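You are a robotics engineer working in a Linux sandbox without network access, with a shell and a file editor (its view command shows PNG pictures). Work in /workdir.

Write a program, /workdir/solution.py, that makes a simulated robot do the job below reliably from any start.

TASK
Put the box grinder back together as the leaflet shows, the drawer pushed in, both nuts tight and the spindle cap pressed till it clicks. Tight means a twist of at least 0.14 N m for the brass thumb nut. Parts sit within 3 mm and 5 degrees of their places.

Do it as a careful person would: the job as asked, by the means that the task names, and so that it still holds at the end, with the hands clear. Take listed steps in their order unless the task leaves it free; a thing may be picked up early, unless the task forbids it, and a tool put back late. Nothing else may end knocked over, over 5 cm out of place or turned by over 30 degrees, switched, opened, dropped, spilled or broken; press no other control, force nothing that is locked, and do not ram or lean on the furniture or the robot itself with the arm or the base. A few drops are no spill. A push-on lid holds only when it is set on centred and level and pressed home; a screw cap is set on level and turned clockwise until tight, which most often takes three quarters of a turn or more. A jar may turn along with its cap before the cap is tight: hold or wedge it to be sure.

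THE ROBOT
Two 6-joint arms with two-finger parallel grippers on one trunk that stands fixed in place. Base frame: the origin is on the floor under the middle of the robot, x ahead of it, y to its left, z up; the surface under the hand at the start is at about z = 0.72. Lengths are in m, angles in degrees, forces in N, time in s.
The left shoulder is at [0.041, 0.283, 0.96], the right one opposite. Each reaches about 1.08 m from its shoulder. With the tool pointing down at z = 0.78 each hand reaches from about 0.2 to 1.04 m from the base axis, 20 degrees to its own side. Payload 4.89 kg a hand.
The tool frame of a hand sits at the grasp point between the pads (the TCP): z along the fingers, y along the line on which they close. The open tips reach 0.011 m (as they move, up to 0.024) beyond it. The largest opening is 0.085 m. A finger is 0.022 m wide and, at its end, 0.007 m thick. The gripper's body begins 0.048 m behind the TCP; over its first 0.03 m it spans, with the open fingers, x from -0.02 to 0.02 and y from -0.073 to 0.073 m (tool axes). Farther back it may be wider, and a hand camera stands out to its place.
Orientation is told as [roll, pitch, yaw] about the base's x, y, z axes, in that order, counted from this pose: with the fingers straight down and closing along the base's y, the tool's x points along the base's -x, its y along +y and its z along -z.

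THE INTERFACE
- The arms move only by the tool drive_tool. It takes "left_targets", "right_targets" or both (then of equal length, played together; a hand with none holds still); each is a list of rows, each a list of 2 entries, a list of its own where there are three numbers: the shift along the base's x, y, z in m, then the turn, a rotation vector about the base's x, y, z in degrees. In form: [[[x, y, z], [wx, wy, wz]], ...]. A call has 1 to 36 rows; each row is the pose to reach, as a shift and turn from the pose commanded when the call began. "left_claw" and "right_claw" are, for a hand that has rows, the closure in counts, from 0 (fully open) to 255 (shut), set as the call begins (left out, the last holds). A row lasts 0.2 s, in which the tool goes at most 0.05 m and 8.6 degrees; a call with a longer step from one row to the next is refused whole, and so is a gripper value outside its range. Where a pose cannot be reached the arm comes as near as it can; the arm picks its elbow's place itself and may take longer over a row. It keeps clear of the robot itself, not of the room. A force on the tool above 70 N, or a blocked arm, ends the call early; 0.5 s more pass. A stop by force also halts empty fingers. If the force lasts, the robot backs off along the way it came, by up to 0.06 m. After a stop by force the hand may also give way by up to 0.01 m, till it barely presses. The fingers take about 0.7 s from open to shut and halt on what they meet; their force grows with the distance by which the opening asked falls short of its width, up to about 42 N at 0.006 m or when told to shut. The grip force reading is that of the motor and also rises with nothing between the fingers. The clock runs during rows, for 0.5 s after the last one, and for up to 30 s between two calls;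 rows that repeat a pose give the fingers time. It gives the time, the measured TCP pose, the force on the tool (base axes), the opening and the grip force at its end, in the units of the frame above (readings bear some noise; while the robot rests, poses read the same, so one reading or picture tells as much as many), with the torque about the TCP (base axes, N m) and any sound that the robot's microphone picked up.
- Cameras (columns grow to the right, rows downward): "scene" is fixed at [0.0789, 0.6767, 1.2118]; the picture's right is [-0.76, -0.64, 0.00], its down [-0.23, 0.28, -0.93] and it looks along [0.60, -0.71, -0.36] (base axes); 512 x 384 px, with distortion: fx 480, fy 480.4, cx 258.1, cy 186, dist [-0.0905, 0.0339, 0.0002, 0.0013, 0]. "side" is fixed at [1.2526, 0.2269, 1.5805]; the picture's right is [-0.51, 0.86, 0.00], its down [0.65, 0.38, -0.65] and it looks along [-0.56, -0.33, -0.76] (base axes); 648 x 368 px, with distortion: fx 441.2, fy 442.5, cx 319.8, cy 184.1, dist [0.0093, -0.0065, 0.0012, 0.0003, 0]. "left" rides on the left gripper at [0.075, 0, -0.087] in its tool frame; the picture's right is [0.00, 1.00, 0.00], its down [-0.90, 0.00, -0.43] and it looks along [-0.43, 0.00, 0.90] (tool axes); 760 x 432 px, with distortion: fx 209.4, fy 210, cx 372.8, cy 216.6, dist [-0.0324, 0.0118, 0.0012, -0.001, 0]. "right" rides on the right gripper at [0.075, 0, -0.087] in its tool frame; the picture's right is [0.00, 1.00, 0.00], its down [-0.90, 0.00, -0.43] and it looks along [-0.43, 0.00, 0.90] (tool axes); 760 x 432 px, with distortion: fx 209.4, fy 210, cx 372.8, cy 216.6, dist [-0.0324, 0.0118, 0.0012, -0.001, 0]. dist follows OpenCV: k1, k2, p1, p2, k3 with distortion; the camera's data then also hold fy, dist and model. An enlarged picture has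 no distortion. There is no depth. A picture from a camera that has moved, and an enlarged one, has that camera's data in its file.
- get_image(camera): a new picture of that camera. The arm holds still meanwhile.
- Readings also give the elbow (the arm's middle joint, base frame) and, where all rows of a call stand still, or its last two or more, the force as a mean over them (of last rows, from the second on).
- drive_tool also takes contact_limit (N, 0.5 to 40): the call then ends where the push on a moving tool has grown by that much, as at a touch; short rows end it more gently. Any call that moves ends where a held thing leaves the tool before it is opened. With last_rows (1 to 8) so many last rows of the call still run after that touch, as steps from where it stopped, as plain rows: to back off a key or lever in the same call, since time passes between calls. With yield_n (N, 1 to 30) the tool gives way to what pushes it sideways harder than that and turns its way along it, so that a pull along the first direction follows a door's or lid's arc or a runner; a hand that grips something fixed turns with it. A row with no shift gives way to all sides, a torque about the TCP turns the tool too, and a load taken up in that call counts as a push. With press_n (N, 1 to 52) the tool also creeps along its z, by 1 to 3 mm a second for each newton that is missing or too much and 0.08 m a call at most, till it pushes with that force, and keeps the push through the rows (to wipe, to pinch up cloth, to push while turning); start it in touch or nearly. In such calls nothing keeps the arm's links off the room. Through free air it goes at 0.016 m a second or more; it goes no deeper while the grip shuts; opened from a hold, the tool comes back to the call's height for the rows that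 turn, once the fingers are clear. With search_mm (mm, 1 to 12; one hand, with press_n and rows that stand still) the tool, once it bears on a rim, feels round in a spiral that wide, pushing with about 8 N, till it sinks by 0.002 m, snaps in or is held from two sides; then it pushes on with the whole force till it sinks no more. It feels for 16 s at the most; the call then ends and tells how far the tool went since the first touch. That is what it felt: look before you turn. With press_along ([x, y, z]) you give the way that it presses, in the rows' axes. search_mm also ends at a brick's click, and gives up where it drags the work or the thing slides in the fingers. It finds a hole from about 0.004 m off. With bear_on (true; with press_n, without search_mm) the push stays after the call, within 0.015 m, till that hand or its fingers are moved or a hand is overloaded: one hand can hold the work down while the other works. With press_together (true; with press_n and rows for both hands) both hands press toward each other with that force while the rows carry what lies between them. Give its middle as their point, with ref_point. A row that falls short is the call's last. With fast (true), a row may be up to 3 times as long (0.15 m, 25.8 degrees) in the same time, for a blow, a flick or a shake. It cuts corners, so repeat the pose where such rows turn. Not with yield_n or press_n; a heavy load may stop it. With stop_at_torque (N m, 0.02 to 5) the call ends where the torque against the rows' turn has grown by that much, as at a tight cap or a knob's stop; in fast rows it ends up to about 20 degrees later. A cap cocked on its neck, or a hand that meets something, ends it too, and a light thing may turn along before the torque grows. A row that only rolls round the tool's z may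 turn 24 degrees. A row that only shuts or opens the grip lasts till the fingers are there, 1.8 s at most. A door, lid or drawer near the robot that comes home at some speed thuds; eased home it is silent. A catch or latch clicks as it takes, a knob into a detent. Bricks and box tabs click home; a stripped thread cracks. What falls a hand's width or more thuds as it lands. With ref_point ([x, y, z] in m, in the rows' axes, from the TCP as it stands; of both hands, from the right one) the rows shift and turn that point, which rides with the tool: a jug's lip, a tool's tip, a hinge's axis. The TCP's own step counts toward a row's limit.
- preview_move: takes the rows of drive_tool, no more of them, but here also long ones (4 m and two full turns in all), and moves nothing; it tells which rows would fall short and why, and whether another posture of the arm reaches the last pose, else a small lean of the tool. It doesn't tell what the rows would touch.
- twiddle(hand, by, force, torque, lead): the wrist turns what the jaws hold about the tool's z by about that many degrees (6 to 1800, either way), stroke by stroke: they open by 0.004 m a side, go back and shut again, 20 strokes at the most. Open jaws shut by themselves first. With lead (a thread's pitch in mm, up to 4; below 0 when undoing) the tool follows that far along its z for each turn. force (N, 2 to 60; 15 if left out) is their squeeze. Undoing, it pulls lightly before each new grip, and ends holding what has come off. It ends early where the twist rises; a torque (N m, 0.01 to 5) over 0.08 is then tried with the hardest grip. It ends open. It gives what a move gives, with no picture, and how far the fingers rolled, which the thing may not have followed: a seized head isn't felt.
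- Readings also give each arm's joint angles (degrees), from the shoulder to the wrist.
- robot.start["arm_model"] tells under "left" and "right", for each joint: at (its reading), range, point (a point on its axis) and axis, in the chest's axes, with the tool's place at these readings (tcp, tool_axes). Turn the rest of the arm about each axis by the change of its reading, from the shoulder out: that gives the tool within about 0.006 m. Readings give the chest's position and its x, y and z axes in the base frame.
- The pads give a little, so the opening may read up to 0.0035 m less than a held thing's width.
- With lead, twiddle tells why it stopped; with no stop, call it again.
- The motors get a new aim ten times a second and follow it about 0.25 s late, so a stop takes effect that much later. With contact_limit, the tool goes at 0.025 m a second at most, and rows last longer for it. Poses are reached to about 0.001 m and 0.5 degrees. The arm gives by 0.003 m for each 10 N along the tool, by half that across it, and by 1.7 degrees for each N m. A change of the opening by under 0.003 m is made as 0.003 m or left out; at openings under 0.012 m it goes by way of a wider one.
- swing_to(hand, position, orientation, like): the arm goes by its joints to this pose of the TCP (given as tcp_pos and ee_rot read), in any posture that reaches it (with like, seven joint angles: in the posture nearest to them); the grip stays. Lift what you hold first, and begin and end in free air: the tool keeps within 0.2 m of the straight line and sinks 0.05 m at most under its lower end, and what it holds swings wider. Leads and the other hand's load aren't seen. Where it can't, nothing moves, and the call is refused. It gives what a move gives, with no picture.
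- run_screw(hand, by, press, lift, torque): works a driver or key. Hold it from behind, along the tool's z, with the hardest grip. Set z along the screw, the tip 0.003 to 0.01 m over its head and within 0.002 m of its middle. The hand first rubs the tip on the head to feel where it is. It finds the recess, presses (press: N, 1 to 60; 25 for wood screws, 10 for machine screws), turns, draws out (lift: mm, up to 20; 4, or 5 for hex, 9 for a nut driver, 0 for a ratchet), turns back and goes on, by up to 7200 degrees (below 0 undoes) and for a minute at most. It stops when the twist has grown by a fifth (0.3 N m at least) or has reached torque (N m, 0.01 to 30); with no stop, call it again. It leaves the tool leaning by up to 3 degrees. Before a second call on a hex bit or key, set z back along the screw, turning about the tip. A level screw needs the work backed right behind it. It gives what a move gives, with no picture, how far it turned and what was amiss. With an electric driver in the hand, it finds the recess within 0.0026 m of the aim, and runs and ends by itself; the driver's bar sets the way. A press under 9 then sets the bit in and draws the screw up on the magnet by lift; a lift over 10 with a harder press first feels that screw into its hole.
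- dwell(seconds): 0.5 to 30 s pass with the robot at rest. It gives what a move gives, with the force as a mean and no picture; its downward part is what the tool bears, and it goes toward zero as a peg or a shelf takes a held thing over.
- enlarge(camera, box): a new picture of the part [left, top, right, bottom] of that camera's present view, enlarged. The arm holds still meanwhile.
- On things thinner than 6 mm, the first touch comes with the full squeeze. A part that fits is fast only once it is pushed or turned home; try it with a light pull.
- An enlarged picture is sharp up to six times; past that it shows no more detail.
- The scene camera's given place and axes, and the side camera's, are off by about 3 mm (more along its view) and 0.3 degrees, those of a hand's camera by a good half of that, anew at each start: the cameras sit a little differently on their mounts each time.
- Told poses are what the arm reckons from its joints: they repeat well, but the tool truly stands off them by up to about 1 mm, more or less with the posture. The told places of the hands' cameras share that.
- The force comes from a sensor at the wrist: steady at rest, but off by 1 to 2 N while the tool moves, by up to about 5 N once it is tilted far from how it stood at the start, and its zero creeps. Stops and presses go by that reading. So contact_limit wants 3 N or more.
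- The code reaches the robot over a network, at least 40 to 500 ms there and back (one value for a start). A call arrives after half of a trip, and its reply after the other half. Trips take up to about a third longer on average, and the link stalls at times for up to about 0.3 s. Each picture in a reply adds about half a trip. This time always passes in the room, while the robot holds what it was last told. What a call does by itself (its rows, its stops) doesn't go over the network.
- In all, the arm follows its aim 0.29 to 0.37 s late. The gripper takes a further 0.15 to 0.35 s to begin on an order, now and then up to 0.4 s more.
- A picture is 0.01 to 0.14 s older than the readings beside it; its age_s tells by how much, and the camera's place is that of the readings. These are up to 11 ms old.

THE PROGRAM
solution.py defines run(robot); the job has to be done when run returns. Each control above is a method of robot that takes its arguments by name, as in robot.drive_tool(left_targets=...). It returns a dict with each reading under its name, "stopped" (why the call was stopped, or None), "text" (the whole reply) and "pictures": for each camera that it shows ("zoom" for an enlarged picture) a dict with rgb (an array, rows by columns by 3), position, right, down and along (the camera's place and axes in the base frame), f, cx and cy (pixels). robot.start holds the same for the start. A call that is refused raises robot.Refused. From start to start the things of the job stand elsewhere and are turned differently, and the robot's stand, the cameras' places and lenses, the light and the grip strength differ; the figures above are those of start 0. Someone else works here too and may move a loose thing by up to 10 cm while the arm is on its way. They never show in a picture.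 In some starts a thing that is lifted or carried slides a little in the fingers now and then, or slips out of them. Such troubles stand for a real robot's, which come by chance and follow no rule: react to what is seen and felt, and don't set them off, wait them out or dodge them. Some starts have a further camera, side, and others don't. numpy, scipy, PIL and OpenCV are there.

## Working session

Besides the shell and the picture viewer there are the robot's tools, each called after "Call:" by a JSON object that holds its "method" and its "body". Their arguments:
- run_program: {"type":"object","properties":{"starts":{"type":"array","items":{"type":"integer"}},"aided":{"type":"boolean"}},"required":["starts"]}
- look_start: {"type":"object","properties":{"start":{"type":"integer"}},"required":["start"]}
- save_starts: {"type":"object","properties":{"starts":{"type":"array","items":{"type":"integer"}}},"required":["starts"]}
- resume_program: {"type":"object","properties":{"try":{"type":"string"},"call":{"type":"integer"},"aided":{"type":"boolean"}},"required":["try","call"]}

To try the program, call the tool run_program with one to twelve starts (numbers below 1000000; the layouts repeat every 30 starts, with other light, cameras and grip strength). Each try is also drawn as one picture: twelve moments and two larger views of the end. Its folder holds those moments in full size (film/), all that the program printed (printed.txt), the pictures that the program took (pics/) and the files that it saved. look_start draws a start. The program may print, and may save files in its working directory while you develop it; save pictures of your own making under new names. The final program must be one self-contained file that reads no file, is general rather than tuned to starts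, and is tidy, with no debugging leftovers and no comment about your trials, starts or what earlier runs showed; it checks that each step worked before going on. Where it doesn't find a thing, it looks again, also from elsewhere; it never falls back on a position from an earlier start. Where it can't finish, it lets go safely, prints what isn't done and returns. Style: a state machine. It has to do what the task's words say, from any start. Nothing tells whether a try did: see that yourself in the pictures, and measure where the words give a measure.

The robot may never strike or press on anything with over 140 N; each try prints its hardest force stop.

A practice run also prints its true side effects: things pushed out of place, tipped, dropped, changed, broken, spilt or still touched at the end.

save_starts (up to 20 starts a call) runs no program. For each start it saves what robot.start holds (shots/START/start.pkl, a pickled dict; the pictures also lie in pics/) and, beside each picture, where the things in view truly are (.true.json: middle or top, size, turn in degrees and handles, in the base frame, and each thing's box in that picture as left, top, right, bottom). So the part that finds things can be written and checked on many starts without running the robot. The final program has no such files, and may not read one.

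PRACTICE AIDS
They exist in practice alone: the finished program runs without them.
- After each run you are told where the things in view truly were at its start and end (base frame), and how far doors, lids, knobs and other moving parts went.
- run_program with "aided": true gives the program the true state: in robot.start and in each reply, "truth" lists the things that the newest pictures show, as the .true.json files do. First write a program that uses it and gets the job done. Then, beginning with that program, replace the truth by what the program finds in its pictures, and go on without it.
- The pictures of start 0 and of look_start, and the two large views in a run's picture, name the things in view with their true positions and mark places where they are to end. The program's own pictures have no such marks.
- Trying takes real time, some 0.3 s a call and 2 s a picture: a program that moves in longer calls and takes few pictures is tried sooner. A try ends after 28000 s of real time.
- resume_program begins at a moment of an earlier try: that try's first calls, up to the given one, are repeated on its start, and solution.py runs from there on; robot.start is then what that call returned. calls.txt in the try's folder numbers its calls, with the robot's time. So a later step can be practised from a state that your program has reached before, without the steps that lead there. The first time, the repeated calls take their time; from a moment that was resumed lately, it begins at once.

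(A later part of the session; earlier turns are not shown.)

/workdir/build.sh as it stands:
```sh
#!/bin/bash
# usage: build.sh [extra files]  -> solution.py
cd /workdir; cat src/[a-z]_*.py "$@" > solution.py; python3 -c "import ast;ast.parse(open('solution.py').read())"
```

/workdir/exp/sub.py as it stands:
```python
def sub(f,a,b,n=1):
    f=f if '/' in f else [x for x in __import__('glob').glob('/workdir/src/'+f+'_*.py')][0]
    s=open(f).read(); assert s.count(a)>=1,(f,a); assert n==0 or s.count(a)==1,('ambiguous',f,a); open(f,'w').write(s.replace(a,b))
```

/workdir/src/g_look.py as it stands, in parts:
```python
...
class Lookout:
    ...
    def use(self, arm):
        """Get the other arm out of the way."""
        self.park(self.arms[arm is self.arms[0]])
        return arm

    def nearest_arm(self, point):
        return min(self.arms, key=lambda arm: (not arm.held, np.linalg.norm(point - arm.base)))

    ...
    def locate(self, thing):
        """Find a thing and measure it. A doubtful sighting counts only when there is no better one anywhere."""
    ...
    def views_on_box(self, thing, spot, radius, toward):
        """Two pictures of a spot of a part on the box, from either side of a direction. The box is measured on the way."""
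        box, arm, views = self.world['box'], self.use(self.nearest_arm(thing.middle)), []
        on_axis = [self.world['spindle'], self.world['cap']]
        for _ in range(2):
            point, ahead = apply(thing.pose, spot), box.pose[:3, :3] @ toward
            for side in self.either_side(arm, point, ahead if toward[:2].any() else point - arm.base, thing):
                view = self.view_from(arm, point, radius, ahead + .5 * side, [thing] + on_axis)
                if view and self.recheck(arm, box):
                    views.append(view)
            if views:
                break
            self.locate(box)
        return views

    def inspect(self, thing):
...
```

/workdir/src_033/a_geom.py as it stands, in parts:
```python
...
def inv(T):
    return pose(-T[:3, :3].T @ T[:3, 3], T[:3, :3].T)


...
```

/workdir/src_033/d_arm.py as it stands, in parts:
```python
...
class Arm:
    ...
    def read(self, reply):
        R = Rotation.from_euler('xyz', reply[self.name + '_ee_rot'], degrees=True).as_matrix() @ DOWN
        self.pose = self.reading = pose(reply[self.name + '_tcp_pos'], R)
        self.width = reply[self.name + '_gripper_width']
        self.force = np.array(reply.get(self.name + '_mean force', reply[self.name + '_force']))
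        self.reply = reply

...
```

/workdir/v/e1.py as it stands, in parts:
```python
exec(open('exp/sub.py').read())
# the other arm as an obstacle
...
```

```bash
cd /workdir && python - <<'E'
exec(open('exp/sub.py').read())
sub('g','''        """Two pictures of a spot of a part on the box, from either side of a direction. The box is measured on the way."""
        box, arm, views = self.world['box'], self.use(self.nearest_arm(thing.middle)), []
''','''        """Two pictures of a spot of a part on the box, from either side of a direction.
        The box is measured from the same places, and each picture is tied to it."""
        box, arm, views = self.world['box'], self.use(self.nearest_arm(thing.middle)), {}
''')
sub('g','''                    views.append(view)
            if views:
                break
            self.locate(box)
        return views
''','''                    views[view] = inv(box.pose) @ view.camera
            if views:
                break
            self.locate(box)
        for view, camera in views.items():
            view.camera = box.pose @ camera
        return list(views)
''')
E
./build.sh exp/dev.py exp/t_job.py; cat exp/t_job.py; python -c "import solution"
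```

```text
_SNAP={}
def snapshot(job,state):
    W=job.world; nm=lambda o: None if o is None else o.name
    return pickle.dumps(dict(state=state,things={n:(t.placing,nm(t.host),t.fast,t.done) for n,t in W.things.items()},world=(W.table,W.board,W.clutter),
        arms=[(a.aim,a.pose,a.told_mounts,a.mount,a.tint,nm(a.held),a.heard_click) for a in job.arms],surveys=job.lookout.surveys,
        job=(nm(job.arm),nm(job.thing),job.goal and (nm(job.goal.host),job.goal.placing,job.goal.out),job.clear,job.failed and job.failed.name,{nm(k):v for k,v in job.efforts.items()},job.mishaps,job.aligned)))
def restore(job,S):
    W=job.world; by={**W.things,**{a.name:a for a in job.arms},None:None}
    for n,(p,h,f,d) in S['things'].items(): t=W[n]; t.placing,t.host,t.fast,t.done=p,by[h],f,d
    W.table,W.board,W.clutter=S['world']; job.lookout.surveys=S['surveys']
    for a,v in zip(job.arms,S['arms']): a.aim,a.pose,a.told_mounts,a.mount,a.tint,h,a.heard_click=v; a.held=by[h]
    arm,thing,goal,job.clear,failed,eff,job.mishaps,job.aligned=S['job']
    job.arm,job.thing,job.goal,job.failed=by[arm],by[thing],goal and Goal(by[goal[0]],*goal[1:]),failed and State[failed]
    job.efforts.update({by[k]:v for k,v in eff.items()})
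for _s in State:
    if _s is not State.END:
        def _w(name):
            old=getattr(Job,name)
            def new(self):
                LOG('##',name,self.thing.name if self.thing else ''); _SNAP[_CALLS[0]]=snapshot(self,name)
                try: return old(self)
                except Exception as e: LOG('!! ',type(e).__name__,e); raise
            setattr(Job,name,new)
        _w(_s.name.lower())
@after(Planner,'plan_pick')
def _(P,r,p,thing,*a): h=holds_of(thing.kind)[r[1]]; LOG('  pick',r[0].name,r[1],f'c{h.cost:.1f} lean {angle(h.tool[:3,2],-Z):.0f} tilt {angle((r[2]@h.tool)[:3,2],-Z):.0f}',PS(r[2]))
@after(Planner,'plan_place')
def _(P,g,p,arm,*a,**k): LOG('  place','seat' if g.host else 'rest',PS(g.placing),f'c{g.cost:.1f}')
@after(Job,'shortfall')
def _(J,r,p): LOG('short',J.thing.name,DS(J.goal.pose(),J.thing.pose),J.arm.force)
_sits=sits
def sits(thing): r=_sits(thing); LOG('placed',thing.name,r,PS(thing.placing)); return r
@after(Arm,'roll')
def _(arm,r,p,T,end,opening,**k):
    if k: LOG('stroke',end,r,arm.force,arm.width)
def END(robot):
    T={}
    for cam in ('scene','left','right'):
        tr=robot.get_image(camera=cam).get('truth') or []
        for t in (tr.get('things',[]) if isinstance(tr,dict) else tr):
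            if 'centre' in t: T[t['name'],tuple(t['centre'])]=t
    B=[t for t in T.values() if t['name']=='grinder box']
    if not B: return LOG('END no box')
    B=B[0]; R=turn(B['yaw']*Z)
    for t in sorted(T.values(),key=lambda t:t['name']):
        if any(k in t['name'] for k in SEATS) and t is not B: LOG('END',t['name'].split()[-1],((np.array(t['centre'])-B['centre'])@R*1e3).round(0),'yaw',round(wrap(t['yaw']-B['yaw'])),'tilt',t.get('tilt'))
RESUME=None
def run(robot):
    robot=Spy(robot); now=robot.start
    if RESUME:
        D=pickle.load(open(f'/workdir/runs/{RESUME[0]}/snap.pkl','rb')); robot.start=D['start']; _CALLS[0]=RESUME[1]
    job=Job(robot); _SNAP['start']={k:v if k!='pictures' else {n:v[n] for n in('left','right')} for k,v in robot.start.items()}
    if RESUME:
        S=pickle.loads(D[RESUME[1]])
        for a in job.arms: a.read(now)
        restore(job,S); real=Job.survey
        def once(self): Job.survey=real; return State[S['state'].upper()]
        Job.survey=once
    _ARMS.extend(job.arms)
    try:
        job.run()
        if robot.start.get('truth') or now.get('truth'): END(robot)
    except Exception: LOG(traceback.format_exc()); raise
    finally: DUMP(job.world); pickle.dump(_SNAP,open('snap.pkl','wb')); LOG('real',round(_t.time()-_T0),'MB',resource.getrusage(0).ru_maxrss>>10)
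```

Call:
{"method": "run_program", "body": {"starts": [139,140,141,142,143,144,145,146,147,148,149], "aided": true}}

```text
start 139: the program ran to its end; ended at 286 s after 133 calls; force stops 0; side effects: none; picture: runs/036_start139/film.png
truly, at the start (base frame, m): grinder box middle [0.788, 0.036, 0.775], turned 122.0 degrees; grounds drawer middle [0.702, -0.115, 0.751], turned -90.0 degrees; burr ring middle [0.614, 0.044, 0.738], turned 10.0 degrees; burr spindle middle [0.985, 0.037, 0.728], turned -86.0 degrees; grinder hopper middle [0.825, 0.275, 0.751], turned 0.0 degrees; grinder crank middle [0.65, -0.198, 0.744], turned 2.0 degrees; brass thumb nut middle [0.686, -0.253, 0.736], turned 123.0 degrees; brass thumb nut middle [0.872, -0.216, 0.736], turned 29.0 degrees; spindle cap middle [0.827, -0.298, 0.729], turned 12.0 degrees; grey work board middle [0.765, 0.03, 0.73], turned -90.0 degrees
truly, at the end (base frame, m): grinder box middle [0.788, 0.036, 0.775], turned 122.0 degrees; grounds drawer middle [0.702, -0.115, 0.751], turned -90.0 degrees; burr ring middle [0.614, 0.044, 0.738], turned 10.0 degrees; burr spindle middle [0.985, 0.037, 0.728], turned -86.0 degrees; grinder hopper middle [0.825, 0.275, 0.751], turned 0.0 degrees; grinder crank middle [0.65, -0.198, 0.744], turned 2.0 degrees; brass thumb nut middle [0.686, -0.253, 0.736], turned 123.0 degrees; brass thumb nut middle [0.872, -0.216, 0.736], turned 29.0 degrees; spindle cap middle [0.827, -0.298, 0.729], turned 12.0 degrees; sandwich press switch middle [0.67, -0.709, 0.928], turned to -7.0 degrees (shut -7.0, open 7.0)
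truly, parts that move: sandwich press switch turns from -7 (shut) to 7 (open) degrees: -7 at the start, -7 to -7 on the way, -7 at the end; kitchen scale tare button slides from 0 (shut) to 2 (open) mm: -0 at the start, -0 to -0 on the way, -0 at the end; sandwich press plate turns from 0 (shut) to 100 (open) degrees: -0 at the start, -0 to -0 on the way, -0 at the end
survey: not found: spindle
not done: drawer, ring, spindle, hopper, first nut, second nut, crank, cap, the turn of the crank

start 140: the program ran to its end; ended at 860 s after 422 calls; force stops 0; side effects: none; picture: runs/036_start140/film.png
truly, at the start (base frame, m): grinder box middle [0.677, -0.01, 0.775], turned 179.0 degrees; grounds drawer middle [0.648, -0.17, 0.751], turned -43.0 degrees; burr ring middle [0.665, 0.249, 0.735], turned 15.0 degrees; burr spindle middle [0.969, -0.132, 0.728], turned 87.0 degrees; grinder hopper middle [0.825, 0.175, 0.751], turned 0.0 degrees; grinder crank middle [0.938, -0.326, 0.73], turned -98.0 degrees; brass thumb nut middle [0.843, -0.462, 0.727], turned 155.0 degrees; brass thumb nut middle [0.624, -0.342, 0.736], turned 20.0 degrees; spindle cap middle [0.863, -0.344, 0.737], turned 2.0 degrees; grey work board middle [0.765, -0.07, 0.73], turned -90.0 degrees
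truly, at the end (base frame, m): grinder box middle [0.677, -0.01, 0.775], turned 179.0 degrees; grounds drawer middle [0.678, 0.012, 0.761], turned 179.0 degrees; burr ring middle [0.677, -0.01, 0.807], turned -1.0 degrees; burr spindle middle [0.677, -0.01, 0.832], turned -1.0 degrees; grinder hopper middle [0.677, -0.01, 0.829], turned 44.0 degrees; grinder crank middle [0.64, -0.009, 0.865], turned 179.0 degrees; brass thumb nut middle [0.726, 0.037, 0.818], turned 174.0 degrees; brass thumb nut middle [0.628, -0.057, 0.818], turned 39.0 degrees; spindle cap middle [0.677, -0.01, 0.874], turned 25.0 degrees
truly, parts that move: sandwich press switch turns from -7 (shut) to 7 (open) degrees: -7 at the start, -7 to -7 on the way, -7 at the end; kitchen scale tare button slides from 0 (shut) to 2 (open) mm: -0 at the start, -0 to -0 on the way, -0 at the end; sandwich press plate turns from 0 (shut) to 100 (open) degrees: -0 at the start, -0 to -0 on the way, -0 at the end
the grinder is together

start 141: the program ran to its end; ended at 762 s after 376 calls; force stops 0; side effects: none; picture: runs/036_start141/film.png
truly, at the start (base frame, m): grinder box middle [0.715, 0.122, 0.775], turned 149.0 degrees; grounds drawer middle [0.66, -0.085, 0.751], turned 46.0 degrees; burr ring middle [0.709, 0.264, 0.739], turned -124.0 degrees; burr spindle middle [0.894, 0.2, 0.772], turned -82.0 degrees; grinder hopper middle [0.869, 0.274, 0.751], turned 1.0 degrees; grinder crank middle [0.944, -0.208, 0.744], turned -83.0 degrees; brass thumb nut middle [0.931, -0.289, 0.728], turned -121.0 degrees; brass thumb nut middle [0.835, -0.24, 0.736], turned -100.0 degrees; spindle cap middle [0.876, -0.216, 0.737], turned -89.0 degrees; grey work board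 middle [0.811, 0.028, 0.73], turned -89.0 degrees
truly, at the end (base frame, m): grinder box middle [0.739, 0.102, 0.775], turned -107.0 degrees; grounds drawer middle [0.717, 0.109, 0.761], turned -107.0 degrees; burr ring middle [0.739, 0.102, 0.807], turned -107.0 degrees; burr spindle middle [0.739, 0.103, 0.832], turned -106.0 degrees; grinder hopper middle [0.739, 0.103, 0.829], turned -62.0 degrees; grinder crank middle [0.729, 0.067, 0.865], turned -106.0 degrees; brass thumb nut middle [0.771, 0.042, 0.818], turned -151.0 degrees; brass thumb nut middle [0.707, 0.162, 0.818], turned -54.0 degrees; spindle cap middle [0.739, 0.103, 0.874], turned -78.0 degrees
truly, parts that move: sandwich press switch turns from -7 (shut) to 7 (open) degrees: -7 at the start, -7 to -7 on the way, -7 at the end; sandwich press plate turns from 0 (shut) to 100 (open) degrees: -0 at the start, -0 to -0 on the way, -0 at the end; kitchen scale tare button slides from 0 (shut) to 2 (open) mm: -0 at the start, -0 to -0 on the way, -0 at the end
the grinder is together

start 142: the program ran to its end; ended at 1223 s after 574 calls; force stops 0; side effects: none; picture: runs/036_start142/film.png
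truly, at the start (base frame, m): grinder box middle [0.859, 0.118, 0.775], turned -115.0 degrees; grounds drawer middle [0.786, -0.116, 0.751], turned 37.0 degrees; burr ring middle [0.723, 0.284, 0.739], turned 43.0 degrees; burr spindle middle [1.008, 0.097, 0.771], turned 98.0 degrees; grinder hopper middle [0.914, 0.282, 0.751], turned 2.0 degrees; grinder crank middle [0.984, -0.189, 0.744], turned -88.0 degrees; brass thumb nut middle [0.808, -0.289, 0.731], turned 2.0 degrees; brass thumb nut middle [0.761, -0.226, 0.736], turned 87.0 degrees; spindle cap middle [0.929, -0.289, 0.728], turned -164.0 degrees
truly, at the end (base frame, m): grinder box middle [0.787, 0.049, 0.775], turned -100.0 degrees; grounds drawer middle [0.765, 0.053, 0.761], turned -100.0 degrees; burr ring middle [0.787, 0.049, 0.807], turned 80.0 degrees; burr spindle middle [0.787, 0.049, 0.832], turned 80.0 degrees; grinder hopper middle [0.787, 0.049, 0.829], turned -55.0 degrees; grinder crank middle [0.78, 0.012, 0.865], turned -100.0 degrees; brass thumb nut middle [0.748, 0.104, 0.818], turned -59.0 degrees; brass thumb nut middle [0.826, -0.007, 0.818], turned 71.0 degrees; spindle cap middle [0.787, 0.049, 0.874], turned 131.0 degrees
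truly, parts that move: sandwich press switch turns from -7 (shut) to 7 (open) degrees: -7 at the start, -7 to -7 on the way, -7 at the end; sandwich press plate turns from 0 (shut) to 100 (open) degrees: -0 at the start, -0 to -0 on the way, -0 at the end; kitchen scale tare button slides from 0 (shut) to 2 (open) mm: -0 at the start, -0 to -0 on the way, -0 at the end
insert: the drawer has slid in the fingers
insert: the drawer has slid in the fingers
insert: the drawer has slid in the fingers
pick: the drawer is no longer where it was
insert: the hopper has slid in the fingers
insert: the cap has slid in the fingers
the grinder is together

start 143: the program ran to its end; ended at 1023 s after 528 calls; force stops 0; side effects: none; picture: runs/036_start143/film.png
truly, at the start (base frame, m): grinder box middle [0.774, -0.117, 0.775], turned -55.0 degrees; grounds drawer middle [0.61, -0.27, 0.75], turned -78.0 degrees; burr ring middle [0.642, -0.044, 0.739], turned 123.0 degrees; burr spindle middle [0.746, 0.053, 0.772], turned -48.0 degrees; grinder hopper middle [0.825, 0.175, 0.751], turned 0.0 degrees; grinder crank middle [0.88, -0.403, 0.741], turned 101.0 degrees; brass thumb nut middle [0.706, -0.345, 0.736], turned -23.0 degrees; brass thumb nut middle [0.926, -0.297, 0.731], turned 91.0 degrees; spindle cap middle [0.797, -0.405, 0.728], turned -13.0 degrees; sandwich press switch middle [0.67, -0.809, 0.928], turned to -7.0 degrees (shut -7.0, open 7.0); grey work board middle [0.765, -0.07, 0.73], turned -90.0 degrees
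truly, at the end (base frame, m): grinder box middle [0.771, -0.07, 0.775], turned -10.0 degrees; grounds drawer middle [0.767, -0.092, 0.761], turned -10.0 degrees; burr ring middle [0.771, -0.07, 0.807], turned 170.0 degrees; burr spindle middle [0.771, -0.07, 0.832], turned -99.0 degrees; grinder hopper middle [0.771, -0.07, 0.829], turned 35.0 degrees; grinder crank middle [0.808, -0.076, 0.865], turned -9.0 degrees; brass thumb nut middle [0.827, -0.031, 0.818], turned -10.0 degrees; brass thumb nut middle [0.716, -0.109, 0.818], turned -131.0 degrees; spindle cap middle [0.772, -0.07, 0.874], turned 42.0 degrees
truly, parts that move: sandwich press switch turns from -7 (shut) to 7 (open) degrees: -7 at the start, -7 to -7 on the way, -7 at the end; kitchen scale tare button slides from 0 (shut) to 2 (open) mm: -0 at the start, -0 to -0 on the way, -0 at the end
insert: the drawer has slid in the fingers
insert: the first nut has slid in the fingers
carry: the crank has slipped out of the fingers
insert: the crank has slid in the fingers
the grinder is together

start 144: the program ran to its end; ended at 927 s after 411 calls; force stops 0; side effects: none; picture: runs/036_start144/film.png
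truly, at the start (base frame, m): grinder box middle [0.77, 0.063, 0.775], turned 130.0 degrees; grounds drawer middle [0.622, -0.108, 0.751], turned 12.0 degrees; burr ring middle [0.658, 0.251, 0.739], turned 12.0 degrees; burr spindle middle [0.922, 0.09, 0.764], turned 48.0 degrees; grinder hopper middle [0.825, 0.275, 0.751], turned 0.0 degrees; grinder crank middle [0.751, -0.301, 0.741], turned 77.0 degrees; brass thumb nut middle [0.763, -0.215, 0.736], turned 18.0 degrees; brass thumb nut middle [0.62, -0.321, 0.727], turned -84.0 degrees; spindle cap middle [0.821, -0.234, 0.737], turned -117.0 degrees; blue shorts middle [0.876, 0.483, 0.752], its own corners (two of the hem, then the upper outer ends) [[0.863, 0.437, 0.721], [0.989, 0.449, 0.721], [0.994, 0.557, 0.726], [0.863, 0.583, 0.723]], the middle of its top edge [0.953, 0.508, 0.721], 18% lying open; grey work board middle [0.765, 0.03, 0.73], turned -90.0 degrees; sandwich press switch middle [0.67, -0.709, 0.928], turned to -7.0 degrees (shut -7.0, open 7.0)
truly, at the end (base frame, m): grinder box middle [0.77, 0.062, 0.775], turned -109.0 degrees; grounds drawer middle [0.749, 0.07, 0.761], turned -110.0 degrees; burr ring middle [0.771, 0.062, 0.807], turned 70.0 degrees; burr spindle middle [0.77, 0.062, 0.832], turned 71.0 degrees; grinder hopper middle [0.771, 0.062, 0.829], turned -65.0 degrees; grinder crank middle [0.758, 0.027, 0.865], turned -109.0 degrees; brass thumb nut middle [0.741, 0.124, 0.818], turned 35.0 degrees; brass thumb nut middle [0.8, 0.001, 0.818], turned -98.0 degrees; spindle cap middle [0.77, 0.062, 0.874], turned -61.0 degrees; sandwich press switch middle [0.67, -0.709, 0.928], turned to -7.0 degrees (shut -7.0, open 7.0)
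truly, parts that move: sandwich press switch turns from -7 (shut) to 7 (open) degrees: -7 at the start, -7 to -7 on the way, -7 at the end; kitchen scale tare button slides from 0 (shut) to 2 (open) mm: -0 at the start, -0 to -0 on the way, -0 at the end; sandwich press plate turns from 0 (shut) to 100 (open) degrees: -0 at the start, -0 to -0 on the way, -0 at the end
the grinder is together

start 145: the program ran to its end; ended at 234 s after 117 calls; force stops 0; side effects: none; picture: runs/036_start145/film.png
truly, at the start (base frame, m): grinder box middle [0.798, -0.068, 0.775], turned -91.0 degrees; grounds drawer middle [0.753, -0.213, 0.751], turned -91.0 degrees; burr ring middle [0.678, -0.003, 0.739], turned 17.0 degrees; burr spindle middle [0.893, -0.041, 0.772], turned 34.0 degrees; grinder hopper middle [0.883, 0.175, 0.751], turned -1.0 degrees; grinder crank middle [0.728, -0.29, 0.744], turned 165.0 degrees; brass thumb nut middle [0.811, -0.363, 0.736], turned 122.0 degrees; brass thumb nut middle [0.703, -0.357, 0.736], turned -27.0 degrees; spindle cap middle [0.857, -0.407, 0.728], turned 160.0 degrees
truly, at the end (base frame, m): grinder box middle [0.798, -0.068, 0.775], turned -91.0 degrees; grounds drawer middle [0.753, -0.213, 0.751], turned -91.0 degrees; burr ring middle [0.678, -0.003, 0.739], turned 17.0 degrees; burr spindle middle [0.893, -0.041, 0.772], turned 34.0 degrees; grinder hopper middle [0.883, 0.175, 0.751], turned -1.0 degrees; grinder crank middle [0.728, -0.29, 0.744], turned 165.0 degrees; brass thumb nut middle [0.811, -0.363, 0.736], turned 122.0 degrees; brass thumb nut middle [0.703, -0.357, 0.736], turned -27.0 degrees; spindle cap middle [0.857, -0.407, 0.728], turned 160.0 degrees
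truly, parts that move: sandwich press switch turns from -7 (shut) to 7 (open) degrees: -7 at the start, -7 to -7 on the way, -7 at the end; sandwich press plate turns from 0 (shut) to 100 (open) degrees: -0 at the start, -0 to -0 on the way, -0 at the end
survey: not found: spindle
not done: drawer, ring, spindle, hopper, first nut, second nut, crank, cap, the turn of the crank

start 146: the program ran to its end; ended at 716 s after 366 calls; force stops 0; side effects: none; picture: runs/036_start146/film.png
truly, at the start (base frame, m): grinder box middle [0.686, 0.036, 0.775], turned -129.0 degrees; grounds drawer middle [0.601, -0.132, 0.751], turned 175.0 degrees; burr ring middle [0.695, 0.37, 0.739], turned 151.0 degrees; burr spindle middle [0.87, 0.0, 0.772], turned -46.0 degrees; grinder hopper middle [0.827, 0.328, 0.751], turned -2.0 degrees; grinder crank middle [0.71, -0.268, 0.735], turned 150.0 degrees; brass thumb nut middle [0.773, -0.204, 0.736], turned -21.0 degrees; brass thumb nut middle [0.725, -0.182, 0.736], turned -7.0 degrees; spindle cap middle [0.848, -0.21, 0.737], turned 138.0 degrees; blue shorts middle [0.876, 0.533, 0.752], its own corners (two of the hem, then the upper outer ends) [[0.863, 0.487, 0.721], [0.989, 0.499, 0.721], [0.995, 0.607, 0.726], [0.863, 0.633, 0.723]], the middle of its top edge [0.953, 0.558, 0.721], 18% lying open; grey work board middle [0.759, 0.085, 0.73], turned -92.0 degrees; sandwich press switch middle [0.67, -0.659, 0.928], turned to -7.0 degrees (shut -7.0, open 7.0); leaflet middle [1.043, -0.288, 0.853], turned -89.0 degrees
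truly, at the end (base frame, m): grinder box middle [0.686, 0.036, 0.775], turned -130.0 degrees; grounds drawer middle [0.668, 0.05, 0.761], turned -130.0 degrees; burr ring middle [0.686, 0.036, 0.807], turned -129.0 degrees; burr spindle middle [0.686, 0.036, 0.832], turned -39.0 degrees; grinder hopper middle [0.686, 0.036, 0.829], turned -85.0 degrees; grinder crank middle [0.662, 0.006, 0.865], turned -129.0 degrees; brass thumb nut middle [0.692, -0.032, 0.818], turned -3.0 degrees; brass thumb nut middle [0.679, 0.104, 0.818], turned 11.0 degrees; spindle cap middle [0.686, 0.036, 0.874], turned 173.0 degrees; sandwich press switch middle [0.67, -0.659, 0.928], turned to -7.0 degrees (shut -7.0, open 7.0)
truly, parts that move: sandwich press switch turns from -7 (shut) to 7 (open) degrees: -7 at the start, -7 to -7 on the way, -7 at the end; sandwich press plate turns from 0 (shut) to 100 (open) degrees: -0 at the start, -0 to -0 on the way, -0 at the end; kitchen scale tare button slides from 0 (shut) to 2 (open) mm: -0 at the start, -0 to -0 on the way, -0 at the end
insert: the drawer has slid in the fingers
pick: the hopper has slipped out of the fingers
the grinder is together

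start 147: the program ran to its end; ended at 929 s after 409 calls; force stops 0; side effects: none; picture: runs/036_start147/film.png
truly, at the start (base frame, m): grinder box middle [0.795, 0.036, 0.775], turned -91.0 degrees; grounds drawer middle [0.658, -0.02, 0.75], turned 160.0 degrees; burr ring middle [0.689, 0.288, 0.739], turned 136.0 degrees; burr spindle middle [0.914, -0.059, 0.772], turned 148.0 degrees; grinder hopper middle [0.88, 0.279, 0.751], turned -1.0 degrees; grinder crank middle [0.8, -0.258, 0.744], turned 25.0 degrees; brass thumb nut middle [0.766, -0.189, 0.736], turned -140.0 degrees; brass thumb nut middle [0.87, -0.332, 0.727], turned 114.0 degrees; spindle cap middle [0.901, -0.217, 0.737], turned 179.0 degrees
truly, at the end (base frame, m): grinder box middle [0.794, 0.036, 0.775], turned -91.0 degrees; grounds drawer middle [0.772, 0.037, 0.761], turned -91.0 degrees; burr ring middle [0.794, 0.036, 0.807], turned 89.0 degrees; burr spindle middle [0.794, 0.036, 0.832], turned 179.0 degrees; grinder hopper middle [0.794, 0.036, 0.829], turned -46.0 degrees; grinder crank middle [0.794, -0.002, 0.865], turned -91.0 degrees; brass thumb nut middle [0.841, -0.013, 0.818], turned -160.0 degrees; brass thumb nut middle [0.747, 0.085, 0.818], turned 134.0 degrees; spindle cap middle [0.794, 0.035, 0.874], turned -156.0 degrees
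truly, parts that move: sandwich press switch turns from -7 (shut) to 7 (open) degrees: -7 at the start, -7 to -7 on the way, -7 at the end; sandwich press plate turns from 0 (shut) to 100 (open) degrees: -0 at the start, -0 to -0 on the way, -0 at the end; kitchen scale tare button slides from 0 (shut) to 2 (open) mm: -0 at the start, -0 to -0 on the way, -0 at the end
insert: the hopper has slid in the fingers
the grinder is together

start 148: the program ran to its end; ended at 848 s after 386 calls; force stops 0; side effects: none; picture: runs/036_start148/film.png
truly, at the start (base frame, m): grinder box middle [0.745, -0.02, 0.775], turned -90.0 degrees; grounds drawer middle [0.603, -0.164, 0.75], turned -48.0 degrees; burr ring middle [0.638, 0.075, 0.739], turned -154.0 degrees; burr spindle middle [0.929, -0.014, 0.764], turned -77.0 degrees; grinder hopper middle [0.825, 0.225, 0.751], turned 0.0 degrees; grinder crank middle [0.881, -0.266, 0.744], turned -72.0 degrees; brass thumb nut middle [0.749, -0.323, 0.736], turned 14.0 degrees; brass thumb nut middle [0.792, -0.287, 0.736], turned -169.0 degrees; spindle cap middle [0.852, -0.355, 0.728], turned -13.0 degrees; grey work board middle [0.765, -0.02, 0.73], turned -90.0 degrees
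truly, at the end (base frame, m): grinder box middle [0.745, -0.02, 0.775], turned -90.0 degrees; grounds drawer middle [0.722, -0.02, 0.761], turned -90.0 degrees; burr ring middle [0.745, -0.02, 0.807], turned -90.0 degrees; burr spindle middle [0.745, -0.02, 0.832], turned -90.0 degrees; grinder hopper middle [0.745, -0.02, 0.829], turned -45.0 degrees; grinder crank middle [0.745, -0.058, 0.865], turned -90.0 degrees; brass thumb nut middle [0.697, 0.028, 0.818], turned 21.0 degrees; brass thumb nut middle [0.793, -0.069, 0.818], turned -169.0 degrees; spindle cap middle [0.745, -0.021, 0.874], turned 59.0 degrees
truly, parts that move: sandwich press switch turns from -7 (shut) to 7 (open) degrees: -7 at the start, -7 to -7 on the way, -7 at the end
insert: the drawer has slid in the fingers
insert: the spindle has slid in the fingers
the grinder is together

start 149: the program ran to its end; ended at 1239 s after 669 calls; force stops 0; side effects: none; picture: runs/036_start149/film.png
truly, at the start (base frame, m): grinder box middle [0.883, 0.119, 0.775], turned -43.0 degrees; grounds drawer middle [0.787, -0.101, 0.751], turned 106.0 degrees; burr ring middle [0.729, 0.072, 0.739], turned -41.0 degrees; burr spindle middle [0.891, -0.184, 0.772], turned -167.0 degrees; grinder hopper middle [0.925, 0.275, 0.751], turned 0.0 degrees; grinder crank middle [0.983, -0.197, 0.744], turned -90.0 degrees; brass thumb nut middle [0.973, -0.289, 0.728], turned 79.0 degrees; brass thumb nut middle [0.836, -0.259, 0.736], turned -165.0 degrees; spindle cap middle [0.898, -0.257, 0.737], turned 91.0 degrees
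truly, at the end (base frame, m): grinder box middle [0.616, 0.156, 0.766], turned -43.0 degrees; grounds drawer middle [0.601, 0.14, 0.752], turned -43.0 degrees; burr ring middle [0.616, 0.156, 0.798], turned -43.0 degrees; burr spindle middle [0.616, 0.156, 0.823], turned -134.0 degrees; grinder hopper middle [0.616, 0.156, 0.82], turned 2.0 degrees; grinder crank middle [0.643, 0.129, 0.856], turned -44.0 degrees; brass thumb nut middle [0.684, 0.158, 0.809], turned 101.0 degrees; brass thumb nut middle [0.548, 0.154, 0.809], turned -148.0 degrees; spindle cap middle [0.617, 0.155, 0.865], turned 34.0 degrees
truly, parts that move: sandwich press switch turns from -7 (shut) to 7 (open) degrees: -7 at the start, -7 to -7 on the way, -7 at the end; sandwich press plate turns from 0 (shut) to 100 (open) degrees: -0 at the start, -0 to -0 on the way, -0 at the end; kitchen scale tare button slides from 0 (shut) to 2 (open) mm: -0 at the start, -0 to -0 on the way, -0 at the end
insert: the right arm was stopped: stopped in row 2 (right hand): the force on the tool changed by as much as was asked; the commanded pose now lies on the row's line, as far along as the tool got
insert: the right arm was stopped: stopped in row 2 (right hand): the force on the tool changed by as much as was asked; the commanded pose now lies on the row's line, as far along as the tool got
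insert: the drawer has slid in the fingers
pick: the first nut has slipped out of the fingers
carry: the crank has slipped out of the fingers
insert: the cap does not show between the fingers
pick: the cap is no longer where it was
pick: the cap is no longer where it was
pick: the cap is no longer where it was
carry: the cap has slipped out of the fingers
the grinder is together
```

```bash
cd /workdir; cut -c1-200 runs/036_start139/log.txt | head -70; echo; cut -c1-200 runs/036_start145/log.txt | head -60
```

```text
[0s c0 v0] ## survey 
[17s c20 v14]   board (765.2 30.2 727.9 y0.0 t0.0) leaflet (937.7 -353.2 719.0 y-2.0 t30.0) 532
[17s c20 v14]   cand box [np.float64(0.77)] (788.2 36.0 728.3 y122.6 t0.1)
[17s c20 v14]   cand hopper [np.float64(0.97), np.float64(-0.04)] (825.3 275.1 728.8 y0.0 t0.1)
[17s c20 v14]   cand drawer [np.float64(0.66), np.float64(0.08), np.float64(-0.03), np.float64(-0.05)] (703.1 -115.5 727.6 y-90.0 t0.2)
[17s c20 v14]   cand ring [np.float64(0.69), np.float64(0.07), -1.0, -1.0] (617.3 43.7 727.4 y10.1 t18.9)
[17s c20 v14]   cand stand [np.float64(0.91), np.float64(0.03), np.float64(0.0), -1.0] (839.9 -95.5 726.6 y-0.0 t1.7)
[17s c20 v14]   cand first nut [np.float64(1.1), np.float64(1.05)] (684.8 -253.8 727.6 y-0.0 t0.4)
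[17s c20 v14]   cand second nut [np.float64(1.05)] (871.2 -216.7 727.3 y-0.0 t1.8)
[17s c20 v14]   cand cap [np.float64(0.94), np.float64(0.33), np.float64(0.3), np.float64(0.29)] (825.0 -291.2 726.5 y92.8 t86.0)
[17s c20 v14]   cand crank [np.float64(1.05), np.float64(0.27), np.float64(0.17), np.float64(0.13)] (611.8 -199.9 728.5 y2.3 t0.5)
[17s c20 v14]   cand spindle [np.float64(0.25), np.float64(0.22), np.float64(0.07), np.float64(0.02)] (612.2 63.1 738.7 y-64.6 t97.2)
[17s c20 v14]   cand ring [np.float64(0.69), np.float64(0.3), np.float64(0.19), np.float64(0.08), np.float64(0.07), -1.0] (617.3 43.7 727.4 y10.1 t18.9)
[56s c25 v16]   search ring 0.68 (617.7 43.8 727.7 y10.3 t18.5)
[66s c29 v18]   search ring 0.00 (875.7 397.9 740.2 y1.1 t90.8)
[76s c33 v20]   search ring -0.12 (936.5 413.7 739.4 y147.1 t83.8)
[84s c37 v22]   search ring -1.00 (1009.0 512.3 729.6 y0.0 t0.0)
[84s c37 v22]   cand spindle [np.float64(0.22), np.float64(0.07), np.float64(0.07), np.float64(0.07), np.float64(0.06), np.float64(0.02), np.float64(-0.03), -1.0] (1002.3 477.2 732.0 y93.7 t96.6)
[98s c41 v24]   search spindle -0.26 (1000.3 476.6 738.5 y84.4 t101.6)
[110s c46 v26]   search spindle 0.41 (951.6 -162.0 730.4 y-143.4 t95.7)
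[120s c51 v28]   search spindle 0.13 (613.9 17.0 744.6 y73.1 t102.2)
[128s c55 v30]   search spindle -0.11 (899.5 262.2 742.0 y75.2 t98.1)
[150s c74 v42]   cand spindle [np.float64(0.2), np.float64(0.11), np.float64(0.01), np.float64(-0.08)] (1007.7 500.9 732.5 y91.5 t98.0)
[150s c74 v42]   cand spindle [np.float64(0.2), np.float64(0.11), np.float64(0.07), np.float64(0.04), np.float64(0.01), np.float64(-0.05), np.float64(-0.08), np.float64(-0.13)] (1007.7 500.9 732.5 y91
[175s c79 v44]   search spindle -0.28 (998.8 477.9 733.3 y79.7 t98.3)
[182s c83 v46]   search spindle 0.19 (611.8 64.8 740.4 y-76.2 t97.5)
[185s c85 v47]   search spindle 0.08 (789.8 109.5 740.8 y-55.1 t97.2)
[200s c90 v49]   search spindle -0.22 (923.4 -27.2 741.8 y88.2 t99.2)
[222s c109 v61]   cand spindle [np.float64(0.23), np.float64(0.18), np.float64(0.07), np.float64(0.03)] (989.1 586.3 732.8 y-80.8 t98.3)
[222s c109 v61]   cand spindle [np.float64(0.23), np.float64(0.18), np.float64(0.08), np.float64(0.07), np.float64(0.05), np.float64(0.03), np.float64(-0.08), np.float64(-0.1)] (989.1 586.3 732.8 y-80
[249s c115 v63]   search spindle -0.25 (1023.9 482.1 732.1 y140.7 t98.0)
[256s c119 v65]   search spindle -0.16 (898.0 331.4 740.3 y-66.0 t94.9)
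[268s c124 v67]   search spindle 0.41 (949.0 -184.9 734.4 y-133.1 t99.7)
[278s c128 v69]   search spindle -0.18 (921.2 6.1 738.4 y-132.7 t92.9)
[278s c128 v69] !!  Lost not found: spindle
[278s c128 v69] ## give_up 
[280s c129 v69] ## finish 
[285s c131 v69]     get_image {'camera': 'scene'} | taken
[285s c132 v69]     get_image {'camera': 'left'} | taken
[285s c133 v69]     get_image {'camera': 'right'} | taken
[285s c133 v69] END nut [-191.  240.  -39.] yaw 1 tilt 0
[285s c133 v69] END nut [-258.   62.  -39.] yaw -93 tilt 0
[285s c133 v69] END ring [ 99. 143. -37.] yaw -112 tilt 19
[285s c133 v69] END spindle [-104. -168.  -47.] yaw 152 tilt 97
[285s c133 v69] END crank [-125.  241.  -31.] yaw -120 tilt 0
[285s c133 v69] END hopper [ 183. -158.  -24.] yaw -122 tilt 0
[285s c133 v69] END drawer [-82. 153. -24.] yaw 148 tilt 0
[285s c133 v69] END cap [-304.  144.  -46.] yaw -110 tilt 86
[285s c133 v69] real 580 MB 195

[0s c0 v0] ## survey 
[15s c20 v14]   board (816.6 -66.9 730.5 y-1.1 t0.0) leaflet (1002.5 -447.5 721.5 y-0.1 t30.0) 1184
[15s c20 v14]   cand box [np.float64(0.86)] (798.6 -68.7 728.9 y88.7 t0.3)
[15s c20 v14]   cand hopper [np.float64(0.86)] (883.8 175.5 728.6 y-1.1 t0.4)
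[15s c20 v14]   cand drawer [np.float64(0.74), np.float64(-0.05), np.float64(-0.17), np.float64(-0.18)] (754.1 -212.3 728.0 y-91.1 t0.3)
[15s c20 v14]   cand ring [np.float64(0.9), np.float64(0.31), -1.0, -1.0] (677.5 -2.8 728.4 y17.2 t0.1)
[15s c20 v14]   cand stand [np.float64(1.08), np.float64(0.42)] (891.2 -195.5 728.7 y0.0 t1.6)
[15s c20 v14]   cand first nut [np.float64(1.14), np.float64(1.11)] (702.6 -356.5 728.4 y0.0 t1.2)
[15s c20 v14]   cand second nut [np.float64(1.11)] (811.7 -362.5 728.4 y-0.0 t2.7)
[15s c20 v14]   cand cap [np.float64(1.04), np.float64(0.32), np.float64(0.25), np.float64(0.14)] (857.0 -407.2 722.7 y0.0 t1.5)
[15s c20 v14]   cand crank [np.float64(1.06), np.float64(0.16), np.float64(0.14), np.float64(0.13)] (763.5 -299.7 728.9 y164.7 t0.5)
[15s c20 v14]   cand spindle [np.float64(0.33), np.float64(0.08), np.float64(0.05), np.float64(0.02)] (1008.1 -305.5 736.3 y136.7 t99.1)
[15s c20 v14]   cand spindle [np.float64(0.33), np.float64(0.13), np.float64(0.08), np.float64(0.05), np.float64(0.04), np.float64(0.03), np.float64(0.02), -1.0] (1008.1 -305.5 736.3 y136.7 t99.1)
[54s c25 v16]   search spindle 0.24 (1027.2 -245.8 722.2 y4.8 t2.3)
[68s c30 v18]   search spindle -0.18 (1048.6 435.4 732.9 y-92.1 t94.5)
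[76s c34 v20]   search spindle 0.22 (680.6 -13.1 730.7 y-2.1 t2.5)
[82s c38 v22]   search spindle -0.08 (894.7 198.9 742.3 y-11.7 t100.3)
[102s c57 v34]   cand spindle [np.float64(0.38), np.float64(0.36), np.float64(0.36), np.float64(0.35)] (1198.4 166.9 736.7 y115.8 t99.4)
[102s c57 v34]   cand spindle [np.float64(0.38), np.float64(0.36), np.float64(0.36), np.float64(0.36), np.float64(0.35), np.float64(0.23), np.float64(0.06), np.float64(-0.01)] (1198.4 166.9 736.7 y115
[117s c60 v35]   search spindle 0.33 (1200.1 233.8 733.9 y-91.3 t96.1)
[131s c65 v37]   search spindle 0.22 (1012.3 -327.2 732.2 y130.7 t95.8)
[143s c70 v39]   search spindle 0.19 (1202.8 316.1 735.2 y-93.7 t98.1)
[146s c72 v40]   search spindle 0.14 (1201.8 486.8 733.8 y-95.9 t96.7)
[166s c91 v52]   cand spindle [np.float64(0.16), np.float64(0.15), np.float64(0.08), np.float64(-0.15)] (673.1 -3.2 745.1 y-5.4 t97.4)
[166s c91 v52]   cand spindle [np.float64(0.19), np.float64(0.16), np.float64(0.15), np.float64(0.11), np.float64(0.09), np.float64(0.08), np.float64(0.02), np.float64(-0.15)] (1040.3 373.4 735.2 y77.
[193s c97 v54]   search spindle -0.33 (1049.2 438.9 736.4 y-85.4 t100.0)
[204s c102 v56]   search spindle 0.06 (661.5 7.0 744.0 y-19.6 t98.6)
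[217s c107 v58]   search spindle 0.04 (950.7 152.9 742.8 y78.3 t97.6)
[228s c112 v60]   search spindle 0.07 (853.0 -131.4 740.2 y82.3 t95.2)
[228s c112 v60] !!  Lost not found: spindle
[228s c112 v60] ## give_up 
[230s c113 v60] ## finish 
[234s c115 v60]     get_image {'camera': 'scene'} | taken
[234s c116 v60]     get_image {'camera': 'left'} | taken
[234s c117 v60]     get_image {'camera': 'right'} | taken
[234s c117 v60] END nut [295.  18. -39.] yaw -147 tilt 0
[234s c117 v60] END nut [291. -90. -39.] yaw 64 tilt 0
[234s c117 v60] END ring [ -63. -121.  -36.] yaw 108 tilt 0
[234s c117 v60] END spindle [-29.  95.  -3.] yaw 125 tilt 0
[234s c117 v60] END crank [223. -66. -31.] yaw -104 tilt 0
[234s c117 v60] END hopper [-244.   81.  -24.] yaw 90 tilt 0
[234s c117 v60] END drawer [146. -42. -24.] yaw 0 tilt 0
[234s c117 v60] END cap [338.  65. -47.] yaw -109 tilt 180
[234s c117 v60] real 517 MB 195
```

```bash
cd /workdir && cat exp/raw.py exp/ov.py; ls runs; ls runs/036_start145/pics | head -20
```

```text
# views straight from a run's pics (no dev log needed)
import sys,json; exec(open('/workdir/exp/ov.py').read().split("if __name__")[0])
def PS(T): return 'None' if T is None else f'({T[0,3]*1e3:.1f} {T[1,3]*1e3:.1f} {T[2,3]*1e3:.1f} y{heading(T[:3,0]):.1f} t{angle(T[:3,2],Z):.1f})'
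MOUNT=mean_pose([pose((.075,0,-.087),np.array([[0,1,0],[-.9016,0,-.4325],[-.4325,0,.9016]]).T)])
def files(run): return sorted(glob.glob(f'/workdir/runs/{run}/pics/*_zoom.png'),key=lambda f:int(f.split('/')[-1].split('_')[0]))
def raw(f,width=85,tint=None):
    d=json.load(open(f[:-3]+'json')); d['rgb']=np.array(Image.open(f).convert('RGB')); C=camera_pose(d)
    return View(d,C,[(gripper_shape(width,False),C@inv(MOUNT))],tint)
def survey(run):
    V=[raw(f) for f in files(run)[2:14]]
    for k in (0,1):
        t=tint_of(V[k::2])
        for v in V[k::2]: v.tint=t
    return V[::2]+V[1::2]
# offline viewer: python3 exp/ov.py RUN [tag-substring] [kind] -> v/ov.png
import sys,glob,pickle
exec(''.join(open(f).read() for f in sorted(glob.glob('/workdir/src/[a-z]_*.py'))))
from PIL import Image
np.set_printoptions(precision=2,suppress=True,linewidth=170)
def load(run):
    d=glob.glob(f'/workdir/runs/{run}*')[0]; L=pickle.load(open(d+'/log.pkl','rb')); fs=sorted(glob.glob(d+'/pics/*_zoom.png'),key=lambda f:int(f.split('/')[-1].split('_')[0]))
    fs=fs[len(fs)-len(L['views']):]
    class Lazy(dict):
        def __missing__(s,i):
            l=L['views'][i]
            v=View(dict(rgb=np.array(Image.open(fs[i]).convert('RGB')),f=l['f'],cx=l['cx'],cy=l['cy']),l['camera'],[(gripper_shape(round(l['width']/MM),False),l['tool'])],l['tint']); v.l=l; v.file=fs[i]; s[i]=v; return v
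    return L,Lazy()
def world_of(L):
    W=World(); W.board,W.table,W.clutter=L['board'],L['table'],L['clutter']
    for n,T in L['poses'].items(): W[n].pose=T
    return W
def crop(v,items,size=300,others=(),pad=1.25,dots=True):
    sh,P=items[0]; c=apply(P,sh.middle); u=v.project(c); r=sh.radius*pad/v.pixel(c); k=size/2/r
    M=np.array([[k,0,size/2-k*u[0]],[0,k,size/2-k*u[1]]]); im=cv2.warpAffine(v.rgb[...,::-1],M,(size,size))
    for sh,P in items if dots else ():
        for u in v.edge_points(sh,P,others,most=2000)[1]: cv2.circle(im,tuple(np.round((M@[*u,1])*8).astype(int)),5,(255,255,0),-1,cv2.LINE_AA,3)
    return im
def sheet(ims,out='/workdir/v/ov.png',cols=5):
    while len(ims)%cols: ims.append(0*ims[0])
    cv2.imwrite(out,np.vstack([np.hstack(ims[i:i+cols]) for i in range(0,len(ims),cols)]))
if __name__=='__main__':
    L,V=load(sys.argv[1]); tag=sys.argv[2] if len(sys.argv)>2 else ''; kinds=sys.argv[3].split(',') if len(sys.argv)>3 and sys.argv[3] else None
    size=int(sys.argv[4]) if len(sys.argv)>4 else 260; ims=[]
    for t,kind,T,ids,others in L['fits']:
        if tag in t and (not kinds or kind in kinds):
            for i in ids:
                im=crop(V[i],[(SHAPES[kind],T)],size,[(SHAPES[k],P) for k,P in others]); cv2.putText(im,f'{i} {t}',(3,12),0,.42,(0,0,255),1); ims.append(im)
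    print(len(ims)); sheet(ims[-30:],cols=min(len(ims),max(1,1500//size)))
003_start0
004_start9
005_start9
006_start9
007_start9
008_start30
008_start34
008_start35
009_start30
010_start30
011_start32
011_start34
011_start35
011_start36
011_start42
011_start45
011_start49
011_start50
011_start53
011_start54
011_start55
012_start34
013_start30
013_start35
013_start49
013_start55
014_start31
014_start33
015_start31
015_start33
016_start33
017_start33
018_start31
018_start33
019_start30
019_start32
019_start34
019_start35
019_start37
019_start38
019_start39
019_start40
019_start41
019_start43
019_start49
019_start53
020_start38
021_start30
021_start32
021_start34
021_start35
021_start37
021_start38
021_start39
021_start49
021_start53
022_start38
023_start38
024_start32
025_start32
026_start32
027_start30
027_start38
027_start49
027_start53
028_start61
028_start63
028_start66
028_start70
028_start71
028_start72
028_start73
028_start74
028_start75
028_start80
029_start71
030_start76
030_start77
030_start78
030_start81
030_start82
030_start84
030_start85
030_start86
030_start87
030_start88
030_start89
031_start102
031_start109
031_start113
031_start115
031_start90
031_start92
031_start94
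031_start95
031_start97
031_start98
031_start99
032_start90
033_start120
033_start121
033_start122
033_start123
033_start124
033_start125
033_start126
033_start127
033_start128
033_start129
034_start126
034_start130
034_start131
034_start132
034_start133
034_start134
034_start135
034_start136
034_start137
034_start138
035_start126
036_start139
036_start140
036_start141
036_start142
036_start143
036_start144
036_start145
036_start146
036_start147
036_start148
036_start149
000_left.json
000_left.png
000_right.json
000_right.png
000_scene.json
000_scene.png
000_side.json
000_side.png
001_zoom.json
001_zoom.png
002_zoom.json
002_zoom.png
004_zoom.json
004_zoom.png
005_zoom.json
005_zoom.png
008_zoom.json
008_zoom.png
009_zoom.json
009_zoom.png
```

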